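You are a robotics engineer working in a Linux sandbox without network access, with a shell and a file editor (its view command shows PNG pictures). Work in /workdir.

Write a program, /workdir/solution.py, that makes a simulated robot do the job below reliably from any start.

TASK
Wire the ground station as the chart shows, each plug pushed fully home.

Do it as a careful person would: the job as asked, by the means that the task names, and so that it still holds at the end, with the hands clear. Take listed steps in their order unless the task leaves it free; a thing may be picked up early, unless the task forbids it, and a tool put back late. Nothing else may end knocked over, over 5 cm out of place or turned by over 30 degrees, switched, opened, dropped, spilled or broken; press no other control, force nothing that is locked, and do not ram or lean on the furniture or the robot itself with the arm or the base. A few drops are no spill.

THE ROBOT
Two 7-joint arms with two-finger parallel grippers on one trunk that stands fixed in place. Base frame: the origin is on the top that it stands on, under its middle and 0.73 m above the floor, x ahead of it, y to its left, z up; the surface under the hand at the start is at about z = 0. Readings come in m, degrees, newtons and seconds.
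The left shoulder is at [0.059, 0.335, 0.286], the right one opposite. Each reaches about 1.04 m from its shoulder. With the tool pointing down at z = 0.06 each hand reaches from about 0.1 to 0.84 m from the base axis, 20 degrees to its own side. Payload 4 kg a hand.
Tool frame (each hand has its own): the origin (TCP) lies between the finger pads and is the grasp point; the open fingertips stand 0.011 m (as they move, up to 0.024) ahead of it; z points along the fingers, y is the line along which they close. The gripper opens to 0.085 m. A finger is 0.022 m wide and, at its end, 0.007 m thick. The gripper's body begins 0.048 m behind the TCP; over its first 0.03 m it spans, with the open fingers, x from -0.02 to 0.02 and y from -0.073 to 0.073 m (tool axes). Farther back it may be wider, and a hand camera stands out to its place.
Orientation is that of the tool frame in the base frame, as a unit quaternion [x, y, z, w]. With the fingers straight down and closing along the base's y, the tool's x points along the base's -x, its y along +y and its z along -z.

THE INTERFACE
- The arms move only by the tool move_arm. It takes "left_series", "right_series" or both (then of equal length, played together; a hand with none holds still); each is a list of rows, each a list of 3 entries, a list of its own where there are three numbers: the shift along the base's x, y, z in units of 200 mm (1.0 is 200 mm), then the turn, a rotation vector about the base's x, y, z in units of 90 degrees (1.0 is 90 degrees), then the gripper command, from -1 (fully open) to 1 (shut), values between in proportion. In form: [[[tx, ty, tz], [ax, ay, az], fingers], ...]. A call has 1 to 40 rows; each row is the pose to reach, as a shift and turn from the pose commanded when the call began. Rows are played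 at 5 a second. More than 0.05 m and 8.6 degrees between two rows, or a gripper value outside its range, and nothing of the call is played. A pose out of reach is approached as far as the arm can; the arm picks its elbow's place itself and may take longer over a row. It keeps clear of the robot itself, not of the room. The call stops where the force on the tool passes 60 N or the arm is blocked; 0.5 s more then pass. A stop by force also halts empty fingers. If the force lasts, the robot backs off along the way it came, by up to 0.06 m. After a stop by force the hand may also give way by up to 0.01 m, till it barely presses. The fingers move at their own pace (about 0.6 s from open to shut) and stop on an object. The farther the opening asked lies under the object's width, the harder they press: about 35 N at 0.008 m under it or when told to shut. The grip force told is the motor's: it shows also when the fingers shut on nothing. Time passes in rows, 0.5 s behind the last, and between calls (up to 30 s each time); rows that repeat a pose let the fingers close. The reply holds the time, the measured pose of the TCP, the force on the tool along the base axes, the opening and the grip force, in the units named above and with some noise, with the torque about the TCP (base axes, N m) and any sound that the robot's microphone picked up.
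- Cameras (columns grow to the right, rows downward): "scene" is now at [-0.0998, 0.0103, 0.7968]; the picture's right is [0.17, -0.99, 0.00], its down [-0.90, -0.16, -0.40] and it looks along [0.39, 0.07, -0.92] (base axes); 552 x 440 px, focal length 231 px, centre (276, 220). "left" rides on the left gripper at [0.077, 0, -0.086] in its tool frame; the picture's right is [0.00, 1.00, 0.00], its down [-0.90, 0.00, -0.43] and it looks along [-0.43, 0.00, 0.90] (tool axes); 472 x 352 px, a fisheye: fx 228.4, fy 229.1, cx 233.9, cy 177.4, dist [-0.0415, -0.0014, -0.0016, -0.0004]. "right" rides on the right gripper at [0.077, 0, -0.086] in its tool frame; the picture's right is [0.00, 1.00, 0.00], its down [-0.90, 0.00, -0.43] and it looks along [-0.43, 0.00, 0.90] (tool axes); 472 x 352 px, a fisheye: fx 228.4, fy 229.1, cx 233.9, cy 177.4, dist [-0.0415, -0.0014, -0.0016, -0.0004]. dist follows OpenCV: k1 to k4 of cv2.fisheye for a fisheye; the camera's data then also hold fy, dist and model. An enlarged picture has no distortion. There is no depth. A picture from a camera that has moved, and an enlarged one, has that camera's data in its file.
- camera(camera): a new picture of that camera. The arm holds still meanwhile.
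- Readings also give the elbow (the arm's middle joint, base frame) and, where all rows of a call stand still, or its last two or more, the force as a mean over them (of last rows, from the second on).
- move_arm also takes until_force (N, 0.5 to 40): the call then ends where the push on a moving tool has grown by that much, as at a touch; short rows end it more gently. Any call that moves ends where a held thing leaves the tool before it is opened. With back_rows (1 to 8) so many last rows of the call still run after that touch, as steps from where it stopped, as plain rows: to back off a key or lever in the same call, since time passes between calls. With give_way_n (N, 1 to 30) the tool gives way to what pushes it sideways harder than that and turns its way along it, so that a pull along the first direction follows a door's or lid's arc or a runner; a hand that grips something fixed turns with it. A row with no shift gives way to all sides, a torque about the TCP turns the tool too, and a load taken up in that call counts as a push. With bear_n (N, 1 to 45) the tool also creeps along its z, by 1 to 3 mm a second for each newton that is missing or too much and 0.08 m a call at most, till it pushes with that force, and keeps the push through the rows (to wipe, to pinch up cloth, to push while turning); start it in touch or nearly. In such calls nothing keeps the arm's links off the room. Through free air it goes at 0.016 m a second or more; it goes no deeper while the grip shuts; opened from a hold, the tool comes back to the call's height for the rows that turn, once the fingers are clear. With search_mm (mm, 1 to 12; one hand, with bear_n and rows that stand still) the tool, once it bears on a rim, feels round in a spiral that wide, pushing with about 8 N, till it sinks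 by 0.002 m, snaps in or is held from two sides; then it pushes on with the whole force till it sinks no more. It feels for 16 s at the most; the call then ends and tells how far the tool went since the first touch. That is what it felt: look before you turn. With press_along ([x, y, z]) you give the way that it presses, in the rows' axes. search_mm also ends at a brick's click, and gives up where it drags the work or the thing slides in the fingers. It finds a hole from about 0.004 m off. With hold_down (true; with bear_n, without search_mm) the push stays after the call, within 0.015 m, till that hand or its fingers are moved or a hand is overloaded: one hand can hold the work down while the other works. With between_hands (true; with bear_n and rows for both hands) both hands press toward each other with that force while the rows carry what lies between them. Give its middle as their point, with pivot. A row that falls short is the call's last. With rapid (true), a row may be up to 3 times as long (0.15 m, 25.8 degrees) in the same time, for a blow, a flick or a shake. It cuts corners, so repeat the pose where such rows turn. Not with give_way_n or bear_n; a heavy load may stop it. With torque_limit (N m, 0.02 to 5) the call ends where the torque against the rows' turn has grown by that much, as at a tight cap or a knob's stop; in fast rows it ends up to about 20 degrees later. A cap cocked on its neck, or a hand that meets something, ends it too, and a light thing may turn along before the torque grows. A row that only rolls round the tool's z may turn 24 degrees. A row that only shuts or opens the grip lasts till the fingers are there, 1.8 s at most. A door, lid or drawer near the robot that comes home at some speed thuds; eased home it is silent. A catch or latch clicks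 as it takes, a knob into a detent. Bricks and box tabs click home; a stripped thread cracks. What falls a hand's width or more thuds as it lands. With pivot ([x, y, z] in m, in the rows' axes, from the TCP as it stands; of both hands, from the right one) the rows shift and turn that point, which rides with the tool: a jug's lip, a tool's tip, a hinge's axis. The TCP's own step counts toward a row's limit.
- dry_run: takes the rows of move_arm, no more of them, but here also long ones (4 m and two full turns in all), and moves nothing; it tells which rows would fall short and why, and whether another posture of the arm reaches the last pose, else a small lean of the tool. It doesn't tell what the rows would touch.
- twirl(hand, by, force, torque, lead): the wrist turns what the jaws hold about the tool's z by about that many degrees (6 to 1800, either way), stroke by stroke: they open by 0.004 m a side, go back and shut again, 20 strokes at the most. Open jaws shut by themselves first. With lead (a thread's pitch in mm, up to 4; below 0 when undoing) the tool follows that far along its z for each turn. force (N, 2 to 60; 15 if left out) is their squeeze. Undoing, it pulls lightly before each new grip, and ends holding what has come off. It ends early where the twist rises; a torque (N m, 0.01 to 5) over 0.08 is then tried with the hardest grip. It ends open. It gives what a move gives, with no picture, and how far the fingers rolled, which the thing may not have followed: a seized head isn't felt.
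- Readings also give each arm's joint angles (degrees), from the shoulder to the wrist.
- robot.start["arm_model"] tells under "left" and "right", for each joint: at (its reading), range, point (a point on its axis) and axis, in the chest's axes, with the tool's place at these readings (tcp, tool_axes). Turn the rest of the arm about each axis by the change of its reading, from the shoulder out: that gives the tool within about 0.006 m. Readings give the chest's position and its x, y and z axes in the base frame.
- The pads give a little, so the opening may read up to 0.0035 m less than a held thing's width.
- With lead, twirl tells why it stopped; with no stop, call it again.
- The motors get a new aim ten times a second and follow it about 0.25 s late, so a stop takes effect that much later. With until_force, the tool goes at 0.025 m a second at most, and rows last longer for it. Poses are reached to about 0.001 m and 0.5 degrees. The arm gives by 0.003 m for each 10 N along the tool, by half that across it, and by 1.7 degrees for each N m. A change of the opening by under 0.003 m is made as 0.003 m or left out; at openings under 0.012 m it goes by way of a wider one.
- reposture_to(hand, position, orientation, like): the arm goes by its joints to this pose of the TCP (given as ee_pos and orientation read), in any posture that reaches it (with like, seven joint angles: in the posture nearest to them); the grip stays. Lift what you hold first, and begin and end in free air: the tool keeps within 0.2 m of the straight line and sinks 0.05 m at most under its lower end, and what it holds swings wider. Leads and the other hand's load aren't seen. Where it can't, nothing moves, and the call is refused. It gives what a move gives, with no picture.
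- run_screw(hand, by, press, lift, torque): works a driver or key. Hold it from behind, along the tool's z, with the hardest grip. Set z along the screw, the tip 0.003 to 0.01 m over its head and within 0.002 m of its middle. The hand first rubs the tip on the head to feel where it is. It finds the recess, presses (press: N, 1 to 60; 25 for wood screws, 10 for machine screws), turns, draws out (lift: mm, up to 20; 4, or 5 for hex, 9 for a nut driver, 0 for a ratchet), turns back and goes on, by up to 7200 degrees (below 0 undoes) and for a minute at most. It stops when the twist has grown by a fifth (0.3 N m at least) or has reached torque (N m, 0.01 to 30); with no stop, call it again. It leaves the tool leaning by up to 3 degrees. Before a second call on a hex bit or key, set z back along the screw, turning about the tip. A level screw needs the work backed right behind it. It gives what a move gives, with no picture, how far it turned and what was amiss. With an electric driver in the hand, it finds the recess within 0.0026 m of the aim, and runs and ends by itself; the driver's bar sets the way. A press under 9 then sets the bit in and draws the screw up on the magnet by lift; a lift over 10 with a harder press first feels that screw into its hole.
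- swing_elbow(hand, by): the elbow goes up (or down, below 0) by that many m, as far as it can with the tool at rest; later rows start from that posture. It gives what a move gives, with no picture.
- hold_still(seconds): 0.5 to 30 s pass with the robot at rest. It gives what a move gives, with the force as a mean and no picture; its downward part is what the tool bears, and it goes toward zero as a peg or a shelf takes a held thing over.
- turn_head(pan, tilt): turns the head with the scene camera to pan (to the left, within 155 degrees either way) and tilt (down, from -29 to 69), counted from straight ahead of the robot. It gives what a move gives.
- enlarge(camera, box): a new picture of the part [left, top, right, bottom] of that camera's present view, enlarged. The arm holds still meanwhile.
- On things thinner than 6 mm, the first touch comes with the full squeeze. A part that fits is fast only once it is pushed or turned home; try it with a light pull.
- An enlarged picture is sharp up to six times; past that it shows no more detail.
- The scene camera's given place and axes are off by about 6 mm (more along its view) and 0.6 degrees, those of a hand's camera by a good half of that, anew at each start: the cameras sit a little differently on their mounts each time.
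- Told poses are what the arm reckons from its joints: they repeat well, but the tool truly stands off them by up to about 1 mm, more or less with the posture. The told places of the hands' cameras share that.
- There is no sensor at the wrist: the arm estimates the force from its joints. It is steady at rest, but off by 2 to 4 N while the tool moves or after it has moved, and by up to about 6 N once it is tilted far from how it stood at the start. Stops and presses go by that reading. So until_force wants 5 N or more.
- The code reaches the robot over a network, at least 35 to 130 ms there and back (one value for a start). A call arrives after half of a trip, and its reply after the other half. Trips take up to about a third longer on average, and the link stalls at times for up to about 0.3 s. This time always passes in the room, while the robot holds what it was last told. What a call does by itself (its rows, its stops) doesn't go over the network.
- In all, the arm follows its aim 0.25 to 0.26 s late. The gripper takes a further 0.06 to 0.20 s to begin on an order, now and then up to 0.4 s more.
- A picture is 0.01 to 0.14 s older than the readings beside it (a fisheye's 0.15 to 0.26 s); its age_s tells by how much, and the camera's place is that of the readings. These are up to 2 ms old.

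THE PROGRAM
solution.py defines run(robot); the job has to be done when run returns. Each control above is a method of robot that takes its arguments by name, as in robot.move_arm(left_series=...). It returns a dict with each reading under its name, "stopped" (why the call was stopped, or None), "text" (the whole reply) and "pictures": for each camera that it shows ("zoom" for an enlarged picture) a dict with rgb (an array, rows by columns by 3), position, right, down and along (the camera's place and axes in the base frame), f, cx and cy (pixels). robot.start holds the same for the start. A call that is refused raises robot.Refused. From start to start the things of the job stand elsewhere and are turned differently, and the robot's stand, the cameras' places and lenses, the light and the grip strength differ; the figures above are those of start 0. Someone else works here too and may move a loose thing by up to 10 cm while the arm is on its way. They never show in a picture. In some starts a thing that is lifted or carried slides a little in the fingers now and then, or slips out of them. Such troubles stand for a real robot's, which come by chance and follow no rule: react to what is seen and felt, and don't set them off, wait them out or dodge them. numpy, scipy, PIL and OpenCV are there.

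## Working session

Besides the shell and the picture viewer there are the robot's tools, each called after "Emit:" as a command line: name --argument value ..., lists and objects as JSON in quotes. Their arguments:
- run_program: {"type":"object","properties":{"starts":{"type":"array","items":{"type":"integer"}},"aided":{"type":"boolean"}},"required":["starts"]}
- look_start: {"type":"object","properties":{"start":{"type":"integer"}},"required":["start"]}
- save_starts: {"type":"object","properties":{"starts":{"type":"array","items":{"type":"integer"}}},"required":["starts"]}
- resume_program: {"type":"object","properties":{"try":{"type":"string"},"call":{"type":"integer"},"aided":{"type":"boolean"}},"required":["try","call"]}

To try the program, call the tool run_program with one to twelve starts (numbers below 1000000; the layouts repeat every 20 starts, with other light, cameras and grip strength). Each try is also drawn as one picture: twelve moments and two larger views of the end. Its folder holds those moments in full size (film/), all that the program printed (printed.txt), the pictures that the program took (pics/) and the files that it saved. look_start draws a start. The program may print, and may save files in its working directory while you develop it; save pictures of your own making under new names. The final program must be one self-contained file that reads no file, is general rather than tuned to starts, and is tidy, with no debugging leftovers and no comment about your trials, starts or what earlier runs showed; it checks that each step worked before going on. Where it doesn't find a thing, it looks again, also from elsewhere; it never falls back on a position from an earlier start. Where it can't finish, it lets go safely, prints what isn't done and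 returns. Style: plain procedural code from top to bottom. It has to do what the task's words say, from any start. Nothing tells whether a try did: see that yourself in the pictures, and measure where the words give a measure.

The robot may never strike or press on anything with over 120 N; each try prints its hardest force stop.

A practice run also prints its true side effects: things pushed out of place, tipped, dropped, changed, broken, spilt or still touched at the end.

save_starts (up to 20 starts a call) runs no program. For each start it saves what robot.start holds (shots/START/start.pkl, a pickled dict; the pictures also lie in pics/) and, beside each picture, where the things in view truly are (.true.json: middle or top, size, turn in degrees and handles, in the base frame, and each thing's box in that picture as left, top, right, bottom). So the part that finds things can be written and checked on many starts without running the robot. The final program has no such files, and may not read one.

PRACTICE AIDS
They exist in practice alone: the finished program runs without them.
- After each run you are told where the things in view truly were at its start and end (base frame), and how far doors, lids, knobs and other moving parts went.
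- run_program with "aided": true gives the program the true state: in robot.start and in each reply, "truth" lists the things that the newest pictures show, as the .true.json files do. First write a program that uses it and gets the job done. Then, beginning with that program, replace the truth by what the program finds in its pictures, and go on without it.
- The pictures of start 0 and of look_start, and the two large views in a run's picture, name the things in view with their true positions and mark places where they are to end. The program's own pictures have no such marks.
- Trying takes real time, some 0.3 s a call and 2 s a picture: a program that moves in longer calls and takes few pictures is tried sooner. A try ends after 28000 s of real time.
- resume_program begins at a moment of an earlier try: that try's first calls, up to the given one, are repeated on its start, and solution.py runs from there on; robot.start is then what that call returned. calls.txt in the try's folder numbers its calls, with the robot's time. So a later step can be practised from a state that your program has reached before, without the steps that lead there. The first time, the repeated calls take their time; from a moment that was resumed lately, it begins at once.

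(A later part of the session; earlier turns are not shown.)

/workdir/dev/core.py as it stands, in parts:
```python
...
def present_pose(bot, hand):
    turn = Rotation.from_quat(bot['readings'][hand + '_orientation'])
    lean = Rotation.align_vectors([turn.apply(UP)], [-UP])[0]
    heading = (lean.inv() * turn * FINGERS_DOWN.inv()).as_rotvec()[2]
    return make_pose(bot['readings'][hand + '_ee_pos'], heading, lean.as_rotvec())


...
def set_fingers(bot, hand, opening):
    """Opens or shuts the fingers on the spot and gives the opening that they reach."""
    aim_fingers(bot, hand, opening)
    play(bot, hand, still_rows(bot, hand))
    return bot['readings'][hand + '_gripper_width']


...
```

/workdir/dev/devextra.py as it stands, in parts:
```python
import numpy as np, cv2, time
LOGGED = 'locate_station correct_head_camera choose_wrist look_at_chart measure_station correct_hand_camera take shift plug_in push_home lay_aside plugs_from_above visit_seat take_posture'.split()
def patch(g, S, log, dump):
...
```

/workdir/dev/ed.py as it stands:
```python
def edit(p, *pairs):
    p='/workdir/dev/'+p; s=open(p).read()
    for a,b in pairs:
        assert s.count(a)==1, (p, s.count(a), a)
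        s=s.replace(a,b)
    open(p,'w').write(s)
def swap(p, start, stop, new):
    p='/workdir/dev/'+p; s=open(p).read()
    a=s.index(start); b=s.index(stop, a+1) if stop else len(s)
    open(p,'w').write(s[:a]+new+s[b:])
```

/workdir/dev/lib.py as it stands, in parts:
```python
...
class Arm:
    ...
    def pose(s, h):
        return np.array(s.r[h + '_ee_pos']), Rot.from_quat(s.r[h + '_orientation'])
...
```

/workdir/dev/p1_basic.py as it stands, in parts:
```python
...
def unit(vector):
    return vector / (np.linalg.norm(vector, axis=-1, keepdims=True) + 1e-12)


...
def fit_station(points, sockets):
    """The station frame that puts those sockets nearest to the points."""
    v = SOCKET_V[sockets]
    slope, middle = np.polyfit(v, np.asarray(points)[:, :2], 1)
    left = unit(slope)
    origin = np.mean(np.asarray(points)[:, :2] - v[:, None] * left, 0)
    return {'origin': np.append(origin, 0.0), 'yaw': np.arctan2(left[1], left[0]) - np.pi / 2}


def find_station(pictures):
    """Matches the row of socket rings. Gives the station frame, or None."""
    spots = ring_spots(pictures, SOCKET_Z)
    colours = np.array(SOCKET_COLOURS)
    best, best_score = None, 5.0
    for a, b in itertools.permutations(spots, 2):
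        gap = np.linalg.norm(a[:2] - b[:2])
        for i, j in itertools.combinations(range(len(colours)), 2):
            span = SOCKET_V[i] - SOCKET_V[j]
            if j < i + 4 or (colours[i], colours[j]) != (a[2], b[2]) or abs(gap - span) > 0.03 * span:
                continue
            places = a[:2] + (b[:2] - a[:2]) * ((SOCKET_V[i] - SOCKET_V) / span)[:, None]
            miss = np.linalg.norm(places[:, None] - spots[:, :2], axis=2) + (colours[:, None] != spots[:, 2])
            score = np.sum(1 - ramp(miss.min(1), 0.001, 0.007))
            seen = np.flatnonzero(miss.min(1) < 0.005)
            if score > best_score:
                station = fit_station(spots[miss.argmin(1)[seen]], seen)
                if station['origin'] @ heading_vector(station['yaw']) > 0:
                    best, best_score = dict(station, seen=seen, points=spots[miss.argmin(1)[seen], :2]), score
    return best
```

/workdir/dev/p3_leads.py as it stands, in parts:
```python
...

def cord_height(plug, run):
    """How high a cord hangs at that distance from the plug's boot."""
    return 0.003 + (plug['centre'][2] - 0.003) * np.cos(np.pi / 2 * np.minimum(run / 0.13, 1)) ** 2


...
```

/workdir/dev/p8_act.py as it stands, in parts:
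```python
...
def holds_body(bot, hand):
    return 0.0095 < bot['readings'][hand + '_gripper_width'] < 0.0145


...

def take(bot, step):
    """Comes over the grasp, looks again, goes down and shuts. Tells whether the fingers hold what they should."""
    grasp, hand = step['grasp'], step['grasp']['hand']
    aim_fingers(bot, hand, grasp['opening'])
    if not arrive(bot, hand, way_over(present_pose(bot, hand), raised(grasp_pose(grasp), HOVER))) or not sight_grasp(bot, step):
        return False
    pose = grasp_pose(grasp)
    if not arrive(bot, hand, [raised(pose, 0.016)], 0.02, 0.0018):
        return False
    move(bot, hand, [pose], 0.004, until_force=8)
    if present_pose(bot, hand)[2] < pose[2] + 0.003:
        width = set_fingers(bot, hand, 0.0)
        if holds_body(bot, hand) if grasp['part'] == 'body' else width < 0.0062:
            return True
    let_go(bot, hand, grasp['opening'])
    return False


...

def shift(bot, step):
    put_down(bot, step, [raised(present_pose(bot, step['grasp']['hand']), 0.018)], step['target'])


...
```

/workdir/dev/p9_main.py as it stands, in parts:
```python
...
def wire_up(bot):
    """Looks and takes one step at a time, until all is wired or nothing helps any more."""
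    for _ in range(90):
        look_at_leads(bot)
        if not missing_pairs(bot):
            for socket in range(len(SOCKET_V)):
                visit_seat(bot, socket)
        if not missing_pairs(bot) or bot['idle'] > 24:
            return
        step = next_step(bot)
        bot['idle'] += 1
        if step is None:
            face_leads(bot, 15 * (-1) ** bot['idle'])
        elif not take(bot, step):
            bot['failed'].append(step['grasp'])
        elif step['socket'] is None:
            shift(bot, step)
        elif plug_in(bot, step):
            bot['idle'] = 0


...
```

Emit:
resume_program --try "020_start156" --call 174

```text
start 156: the program ran to its end; ended at 321 s after 4 calls; force stops 0; side effects: gs lead2 b is still touched; gs lead3 is still touched; gs lead4 is still touched; picture: runs/023_start156/film.png
truly, at the start (base frame, m): power lead middle [0.251, -0.14, 0.003]; power plug middle [0.265, 0.081, 0.006], turned -84.0 degrees; power plug middle [0.233, -0.36, 0.006], turned -72.0 degrees; video lead middle [0.243, -0.065, 0.003]; video plug middle [0.26, 0.158, 0.006], turned -69.0 degrees; video plug middle [0.224, -0.288, 0.006], turned -70.0 degrees; power lead middle [0.391, -0.01, 0.003]; power plug middle [0.45, 0.203, 0.006], turned -109.0 degrees; power plug middle [0.334, -0.223, 0.006], turned 71.0 degrees; video lead middle [0.418, 0.079, 0.004]; video plug middle [0.416, 0.302, 0.006], turned 163.0 degrees; video plug middle [0.399, -0.144, 0.006], turned 77.0 degrees; power lead middle [0.43, -0.113, 0.003]; power plug middle [0.444, 0.108, 0.006], turned -19.0 degrees; power plug middle [0.417, -0.333, 0.006], turned 78.0 degrees; wiring chart middle [0.643, -0.001, 0.133], turned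 -88.0 degrees
truly, at the end (base frame, m): power lead middle [0.251, -0.14, 0.003]; power plug middle [0.265, 0.081, 0.006], turned -84.0 degrees; power plug middle [0.233, -0.36, 0.006], turned -72.0 degrees; video lead middle [0.243, -0.065, 0.003]; video plug middle [0.26, 0.158, 0.006], turned -69.0 degrees; video plug middle [0.224, -0.288, 0.006], turned -70.0 degrees; power lead middle [0.362, 0.093, 0.016]; power plug middle [0.325, -0.123, 0.008], turned 76.0 degrees; video lead middle [0.367, -0.057, 0.019]; video plug middle [0.462, -0.191, 0.042], turned 136.0 degrees; power lead middle [0.363, -0.03, 0.02]; power plug middle [0.46, -0.121, 0.041], turned -179.0 degrees; wiring chart middle [0.643, -0.001, 0.133], turned -88.0 degrees; scrap tray middle [0.388, -0.46, 0.012], turned -90.0 degrees
0.017  [[0.3247, -0.1177, 0.0293], [-0.2, 1.2, 0.1], 0.0176, 1.0]
0.0135  [[0.3249, -0.1176, 0.0294], [-0.1, 1.4, -0.3], 0.014, 0.9]
0.01  [[0.3248, -0.1176, 0.0296], [-0.4, 1.0, -0.3], 0.012, 17.2]
0.0  [[0.3248, -0.1176, 0.0296], [-0.2, 0.9, -0.4], 0.012, 38.4]
```

Emit:
resume_program --try "018_start121" --call 157

```text
start 121: the program ran to its end; ended at 275 s after 4 calls; force stops 0; side effects: gs lead0 is still touched; gs lead4 is still touched; picture: runs/024_start121/film.png
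truly, at the start (base frame, m): power lead middle [0.315, -0.098, 0.003]; power plug middle [0.351, 0.12, 0.006], turned -69.0 degrees; power plug middle [0.278, -0.316, 0.006], turned 87.0 degrees; video lead middle [0.299, -0.025, 0.005]; video plug middle [0.295, 0.196, 0.006], turned -156.0 degrees; video plug middle [0.321, -0.243, 0.006], turned -74.0 degrees; power lead middle [0.291, 0.05, 0.003]; power plug middle [0.262, 0.269, 0.006], turned -46.0 degrees; power plug middle [0.33, -0.167, 0.006], turned -87.0 degrees; video lead middle [0.331, 0.056, 0.003]; video plug middle [0.298, 0.276, 0.006], turned -68.0 degrees; video plug middle [0.375, -0.162, 0.006], turned -56.0 degrees; power lead middle [0.419, -0.118, 0.003]; power plug middle [0.406, 0.103, 0.006], turned -65.0 degrees; power plug middle [0.432, -0.339, 0.006], turned -47.0 degrees; wiring chart middle [0.649, -0.065, 0.133], turned -90.0 degrees
truly, at the end (base frame, m): power lead middle [0.328, -0.068, 0.003]; power plug middle [0.371, 0.149, 0.008], turned 75.0 degrees; power plug middle [0.267, -0.278, 0.006], turned 63.0 degrees; video lead middle [0.3, -0.025, 0.004]; video plug middle [0.296, 0.197, 0.006], turned -107.0 degrees; video plug middle [0.322, -0.245, 0.006], turned -79.0 degrees; power lead middle [0.29, 0.049, 0.003]; power plug middle [0.262, 0.269, 0.006], turned -53.0 degrees; power plug middle [0.33, -0.168, 0.006], turned -83.0 degrees; video lead middle [0.365, -0.054, 0.019]; video plug middle [0.462, 0.043, 0.042], turned -48.0 degrees; power lead middle [0.387, 0.097, 0.023]; scrap tray middle [0.388, -0.46, 0.012], turned -90.0 degrees; wiring chart middle [0.649, -0.065, 0.133], turned -90.0 degrees
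0.017  [[0.3672, 0.1066, 0.0289], [-0.9, -0.5, -0.8], 0.0168, 0.2]
0.0135  [[0.3671, 0.1065, 0.0289], [-1.0, -0.6, -0.7], 0.0148, 4.2]
0.01  [[0.3671, 0.1066, 0.0289], [-1.1, -0.3, -0.7], 0.0137, 13.7]
0.0  [[0.3675, 0.1063, 0.029], [0.1, -1.6, -0.6], 0.0028, 36.1]
```

```bash
cd /workdir && cat > solution.py <<'E'
def run(robot):
    s = robot.start
    hand = min(('left', 'right'), key=lambda h: s[h + '_ee_pos'][2])
    r = robot.move_arm(**{hand + '_series': [[[0, 0, 0], [0, 0, 0], 1 - 2 * w / 0.085] for w in (0.017, 0.017, 0.0135, 0.0135, 0.010, 0.010, 0, 0, 0)]})
    print(r['time_s'] - s['time_s'], (r['stopped'] or '')[:80], [r[hand + k] for k in ('_ee_pos', '_contact_force', '_gripper_width', '_grip_force')])
E
```

```text
(no output)
```

Emit:
resume_program --try "020_start156" --call 174

```text
start 156: the program ran to its end; ended at 319 s after 1 calls; force stops 1, the hardest at 60 N; side effects: gs lead2 b is still touched; gs lead4 is still touched; picture: runs/025_start156/film.png
truly, at the start (base frame, m): power lead middle [0.251, -0.14, 0.003]; power plug middle [0.265, 0.081, 0.006], turned -84.0 degrees; power plug middle [0.233, -0.36, 0.006], turned -72.0 degrees; video lead middle [0.243, -0.065, 0.003]; video plug middle [0.26, 0.158, 0.006], turned -69.0 degrees; video plug middle [0.224, -0.288, 0.006], turned -70.0 degrees; power lead middle [0.391, -0.01, 0.003]; power plug middle [0.45, 0.203, 0.006], turned -109.0 degrees; power plug middle [0.334, -0.223, 0.006], turned 71.0 degrees; video lead middle [0.418, 0.079, 0.004]; video plug middle [0.416, 0.302, 0.006], turned 163.0 degrees; video plug middle [0.399, -0.144, 0.006], turned 77.0 degrees; power lead middle [0.43, -0.113, 0.003]; power plug middle [0.444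, 0.108, 0.006], turned -19.0 degrees; power plug middle [0.417, -0.333, 0.006], turned 78.0 degrees; wiring chart middle [0.643, -0.001, 0.133], turned -88.0 degrees
truly, at the end (base frame, m): power lead middle [0.251, -0.14, 0.003]; power plug middle [0.265, 0.081, 0.006], turned -84.0 degrees; power plug middle [0.233, -0.36, 0.006], turned -72.0 degrees; video lead middle [0.243, -0.065, 0.003]; video plug middle [0.26, 0.158, 0.006], turned -69.0 degrees; video plug middle [0.224, -0.288, 0.006], turned -70.0 degrees; power lead middle [0.362, 0.093, 0.017]; power plug middle [0.322, -0.123, 0.006], turned -11.0 degrees; video lead middle [0.366, -0.057, 0.02]; video plug middle [0.462, -0.191, 0.042], turned 137.0 degrees; power lead middle [0.363, -0.029, 0.02]; power plug middle [0.46, -0.121, 0.041], turned -164.0 degrees; wiring chart middle [0.643, -0.001, 0.133], turned -88.0 degrees; scrap tray middle [0.388, -0.46, 0.012], turned -90.0 degrees
2.7000000000000455 stopped in row 7 (right hand): the force on the tool passed its limit at 60 N (t [[0.3276, -0.1157, 0.0357], [0.5, 0.6, 6.4], 0.0132, 0.7]
```

Emit:
resume_program --try "018_start121" --call 157

```text
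start 121: the program ran to its end; ended at 271 s after 1 calls; force stops 0; side effects: gs lead0 a is still touched; gs lead4 is still touched; picture: runs/026_start121/film.png
truly, at the start (base frame, m): power lead middle [0.315, -0.098, 0.003]; power plug middle [0.351, 0.12, 0.006], turned -69.0 degrees; power plug middle [0.278, -0.316, 0.006], turned 87.0 degrees; video lead middle [0.299, -0.025, 0.005]; video plug middle [0.295, 0.196, 0.006], turned -156.0 degrees; video plug middle [0.321, -0.243, 0.006], turned -74.0 degrees; power lead middle [0.291, 0.05, 0.003]; power plug middle [0.262, 0.269, 0.006], turned -46.0 degrees; power plug middle [0.33, -0.167, 0.006], turned -87.0 degrees; video lead middle [0.331, 0.056, 0.003]; video plug middle [0.298, 0.276, 0.006], turned -68.0 degrees; video plug middle [0.375, -0.162, 0.006], turned -56.0 degrees; power lead middle [0.419, -0.118, 0.003]; power plug middle [0.406, 0.103, 0.006], turned -65.0 degrees; power plug middle [0.432, -0.339, 0.006], turned -47.0 degrees; wiring chart middle [0.649, -0.065, 0.133], turned -90.0 degrees
truly, at the end (base frame, m): power lead middle [0.332, -0.078, 0.003]; power plug middle [0.358, 0.137, 0.009], turned 109.0 degrees; power plug middle [0.28, -0.293, 0.006], turned 123.0 degrees; video lead middle [0.3, -0.025, 0.005]; video plug middle [0.295, 0.197, 0.006], turned -112.0 degrees; video plug middle [0.321, -0.244, 0.006], turned -77.0 degrees; power lead middle [0.292, 0.051, 0.004]; power plug middle [0.262, 0.269, 0.006], turned -94.0 degrees; power plug middle [0.331, -0.166, 0.007], turned -89.0 degrees; video lead middle [0.365, -0.054, 0.019]; video plug middle [0.462, 0.043, 0.042], turned -47.0 degrees; power lead middle [0.387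, 0.097, 0.024]; scrap tray middle [0.388, -0.46, 0.012], turned -90.0 degrees; wiring chart middle [0.649, -0.065, 0.133], turned -90.0 degrees
2.7999999999999545  [[0.3676, 0.1056, 0.0308], [-0.6, -2.2, 2.0], 0.0025, 35.7]
```

```bash
cd /workdir/dev && python - <<'E'
from ed import *
edit('p8_act.py', ('''def take(bot, step):''', '''def shut_on(bot, hand, grasp):
    """Shuts the fingers and tells whether they hold that part alone. A plug's body is first felt with a light grip."""
    if grasp['part'] != 'body':
        return set_fingers(bot, hand, 0.0) < 0.0062
    set_fingers(bot, hand, 0.0135)
    if set_fingers(bot, hand, 0.01) * np.cos(np.linalg.norm(grasp['lean'])) > 0.013:
        return False
    set_fingers(bot, hand, 0.0)
    return holds_body(bot, hand)


def take_hold(bot, step):'''), ('''    if present_pose(bot, hand)[2] < pose[2] + 0.003:
        width = set_fingers(bot, hand, 0.0)
        if holds_body(bot, hand) if grasp['part'] == 'body' else width < 0.0062:
            return True
''', '''    if present_pose(bot, hand)[2] < pose[2] + 0.003 and shut_on(bot, hand, grasp):
        return True
'''), ('def shift(bot, step):', 'def shift_plug(bot, step):'))
edit('p9_main.py', ('not take(bot', 'not take_hold(bot'), ('            shift(bot, step)', '            shift_plug(bot, step)'))
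edit('p1_basic.py', ("slope, middle = np.polyfit(v, np.asarray(points)[:, :2], 1)\n    left = unit(slope)", "left = unit(np.polyfit(v, points, 1)[0])"),
     ("np.mean(np.asarray(points)[:, :2] - v[:, None] * left, 0)", "np.mean(points - v[:, None] * left, 0)"),
     ("station = fit_station(spots[miss.argmin(1)[seen]], seen)", "station = fit_station(spots[miss.argmin(1)[seen], :2], seen)"),
     ("best, best_score = dict(station, seen=seen, points=spots[miss.argmin(1)[seen], :2]), score", "best, best_score = station, score"))
edit('p3_leads.py', ("def cord_height(plug, run):", "def cord_height(plug, distance):"), ("np.minimum(run / 0.13, 1)", "np.minimum(distance / 0.13, 1)"))
edit('devextra.py', ('correct_hand_camera take shift plug_in', 'correct_hand_camera take_hold shift_plug plug_in'))
E
grep -n "\['seen'\]\|\['points'\]" p*.py | grep -v view; grep -n "" p*.py | awk -F: '{n=length($1)+length($2)+2; if (length($0)-n>120) print}'
```

```text
p1_basic.py:68:    return station['origin'] + u * heading_vector(station['yaw']) + v * heading_vector(station['yaw'] + np.pi / 2) + z * UP
p1_basic.py:106:        inset = np.minimum(np.minimum(px[..., 0], width - 1 - px[..., 0]), np.minimum(px[..., 1], height - 1 - px[..., 1]))
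p2_chart.py:62:                overshoot = np.maximum(inked(colour, a + 7 * down, a + 15 * down), inked(colour, b + 7 * down, b + 15 * down))
p3_leads.py:26:    return ndimage.map_coordinates(layer, [place[..., 0].ravel(), place[..., 1].ravel()], order=1).reshape(place.shape[:-1])
p3_leads.py:55:        weights = (0.75 * body / body.sum() + 0.1 * cord / cord.sum() - 0.3 * boot / boot.sum() - 0.45 * rim / rim.sum())
p3_leads.py:71:        thickness = cv2.GaussianBlur(cv2.distanceTransform(mask, cv2.DIST_L2, 5), (0, 0), 0.002 / view['step']) * view['step']
p3_leads.py:78:                plug = fit_plug(view, colour, plug['centre'], plug['heading'] + np.radians(np.arange(-10, 11, 2)), 0.003)
p3_leads.py:105:    layer = np.maximum(np.minimum(1.15 * cv2.GaussianBlur(own, (0, 0), 1.0), 1), 0.6 * np.maximum(covering, ~view['seen']))
p3_leads.py:114:        point = last + np.sqrt(step ** 2 - rise ** 2) * np.stack([np.cos(angle), np.sin(angle), 0 * angle], -1) + rise * UP
p4_motion.py:93:        last = min((turn + laps * 2 * np.pi * unit(turn) for laps in (0, -1, 1)), key=lambda t: np.linalg.norm(t - last))
p4_motion.py:186:        pose = make_pose(SHOULDERS[hand] + reach * heading_vector(azimuth), now[3] + azimuth - from_shoulder(hand, now)[1])
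p4_motion.py:191:            command(bot, 'reposture_to', hand=hand, position=pose[:3].tolist(), orientation=turn_of(pose).as_quat().tolist(), like=like)
p5_cameras.py:31:    middles = [np.clip(low + span * (np.array(tile) + 0.5) / counts, size / 2, full - size / 2) for tile in np.ndindex(*counts)]
p5_cameras.py:39:    point = start[hand + '_ee_pos'] + (Rotation.from_quat(start[hand + '_orientation']) * turn_of(now).inv()).apply(point - now[:3])
p5_cameras.py:68:    for spot in sorted((labels == label for label in range(1, count)), key=lambda spot: np.hypot(v[spot].mean(), z[spot].mean())):
p5_cameras.py:107:        scores = sum((sign * ndimage.map_coordinates(layer, [(scale * ez + dz - z[0, 0]) / step, (scale * ey + dy - y[0, 0]) / step],
p5_cameras.py:129:        station = dict(station, origin=station['origin'] + back_project(picture, pixel, SOCKET_Z * UP, UP) - socket_place(station, socket))
p5_cameras.py:134:    """Fits the station's place and a turn of the hand camera about the fingers. Gives the camera's error and the station."""
p5_cameras.py:139:    return parts(least_squares(lambda x: np.r_[ring_misses(sightings, *parts(x)) / 0.3, x[3:] / 0.012], np.zeros(6), x_scale=0.01).x)
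p5_cameras.py:172:    bot['station'] = {key: np.mean([station[key] for station in bot['stations'].values()], 0) for key in ('origin', 'yaw')}
p5_cameras.py:183:    sightings = [(picture, socket, ring_pixel(picture, seeming, socket, 0.01)) for picture in pictures for socket in range(len(SOCKET_V))]
p5_cameras.py:198:                arrive(bot, hand, [shifted(at_height(now, 0.4), (0.27 - reach) * heading_vector(azimuth))], tolerance=0.02)
p5_cameras.py:201:        station = find_station(head_pictures(bot, to_base(ahead, [0.2, 0.2, 0.8, 0.8], [-0.45, 0.5, -0.45, 0.5], SOCKET_Z), 0.0011))
p6_survey.py:41:    return cv2.dilate(cv2.morphologyEx(mask, cv2.MORPH_OPEN, disc(0.016 / view['step'])), disc(0.012 / view['step'])) > 0
p6_survey.py:49:            if all(np.linalg.norm(view_place(view, plug['centre']) - view_place(view, other['centre'])) * view['step'] > 0.014
p6_survey.py:56:        if (before['score'] and before['colour'] == plug['colour'] and np.linalg.norm(before['centre'] - plug['centre']) < 0.025
p6_survey.py:58:            reverse = fit_plug(view, plug['colour'], plug['centre'], plug['heading'] + np.radians(np.arange(168, 193, 4)), 0.006)
p6_survey.py:109:    costs = [table + np.add.outer(*([match_cost(end, plug, plugs) for plug in plugs + [None]] for end in lead)) for lead in earlier]
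p7_plan.py:24:    plugs = [balls(to_base(station, np.arange(-0.04, 0, 0.006), SOCKET_V[socket], SOCKET_Z), BODY_SIDE) for socket in sockets]
p7_plan.py:51:    wide = np.interp(above_tip, heights, np.r_[opening / 2 + np.array([0.007, 0.007, 0.013, 0.016, 0.032]), 0.058, 0.066])
p7_plan.py:104:        grasps += [plug_grasp(plug, 0.0045, 0.017, 0.3 + 12 * abs(along), along) for along in (-0.016, -0.006, 0.006, 0.012, 0.018)]
p7_plan.py:127:            rated += [dict(grasp, hand=hand, cost=grasp['cost'] + crowding + strain(bot, hand, pose) + failure_cost(bot, hand, grasp))
p7_plan.py:147:    pose = make_pose(np.zeros(3), station['yaw'], np.clip(hold['pitch'], -0.2, 0.08) * heading_vector(station['yaw'] + np.pi / 2))
p7_plan.py:148:    return shifted(pose, to_base(station, pin - gap, SOCKET_V[socket], SOCKET_Z) - turn_of(pose).apply(held_point(hold, BODY_END + pin)))
p7_plan.py:173:                          'cost': grasp['cost'] + socket_cost(bot, hand, socket) + 0.8 * ramp(abs(after - before), 2.8, 4.2)})
p7_plan.py:181:    push = np.clip(0.4 * (np.linalg.norm(away) - np.linalg.norm(other['centre'] - place)), 0, 0.05) * (other['socket'] is None)
p7_plan.py:182:    before, after = (abs(to_station(bot['station'], other['centre'] + shift * unit(away))[1] + 0.02) for shift in (0, push))
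p7_plan.py:189:    fixed, plugs, cords = fixed_obstacles(bot, range(len(SOCKET_V))), plug_obstacles(bot, plug), cord_obstacles(bot, plug, 0.0)
p7_plan.py:195:        if 0.03 < np.hypot(du, dv) < 0.17 and -0.3 < u < -0.05 and abs(v + 0.015) < 0.335 and (taut < 0.2 or other['socket'] is None):
p7_plan.py:209:    places, fixed = resting_places(bot, lead, plug, hands or bot['stations']), fixed_obstacles(bot, range(len(SOCKET_V)))
p7_plan.py:215:            if (turn and (far_back or np.any(grasp['lean']))) or (far_back and unit(shift) @ unit(grasp['point'] - plug['centre']) < 0.6):
p7_plan.py:230:    return to_base(station, -0.036 - depth * np.sin(angle) ** 0.7, (left + right) / 2 + (left - right) / 2 * np.cos(angle))
p7_plan.py:264:    return other is not plug and other['socket'] is None and np.linalg.norm(points - plug['centre'], axis=1).min() < 0.025
p7_plan.py:296:    yield from within((step for step in steps if any(step['plug'] is plug for plug in cramped) and not walls_in(bot, step, cramped)), 1.1)
p7_plan.py:311:    before, home = (socket_pose(bot, hand, step['socket'], gap, hold_of(pose, step['plug'])) for gap in (LOOK_GAP, -0.02))
p8_act.py:6:    """The plug as the hand camera finds it near its expected place, or None. One on the table may clearly point the other way."""
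p8_act.py:8:    seen, reverse = (fit_plug(view, plug['colour'], plug['centre'], plug['heading'] + np.radians(np.arange(-12, 13, 4) + turn), 0.01)
p8_act.py:17:    """Looks with a hand that hovers over a socket whether its plug is fully home, and notes it. Gives the plug, if any."""
p8_act.py:46:    poses = [at_height(make_pose(point + 0.04 * heading_vector(angle), angle), 0.17) for angle in np.radians(np.arange(0, 360, 45))]
p8_act.py:48:    return [] if hand is None else further_plugs(close_view(bot, hand, point, present_pose(bot, hand)[3], 0.1), station, known, 0.55)
p8_act.py:72:    view = top_view(head_pictures(bot, corners, 0.0009), to_base(station, 0.1, 0.44, 0.004), station['yaw'], (520, 940), 0.001)
p8_act.py:119:    slide, pitch = (grid.ravel() for grid in np.meshgrid(np.arange(-0.008, 0.008, 0.0001), np.radians(np.arange(-30, 30.1, 0.5))))
p8_act.py:161:    if not arrive(bot, hand, way_over(present_pose(bot, hand), raised(grasp_pose(grasp), HOVER))) or not sight_grasp(bot, step):
p9_main.py:85:        print(f'Not done: the {COLOUR_NAMES[SOCKET_COLOURS[a]]} lead between sockets {a + 1} and {b + 1} from the left.')
```

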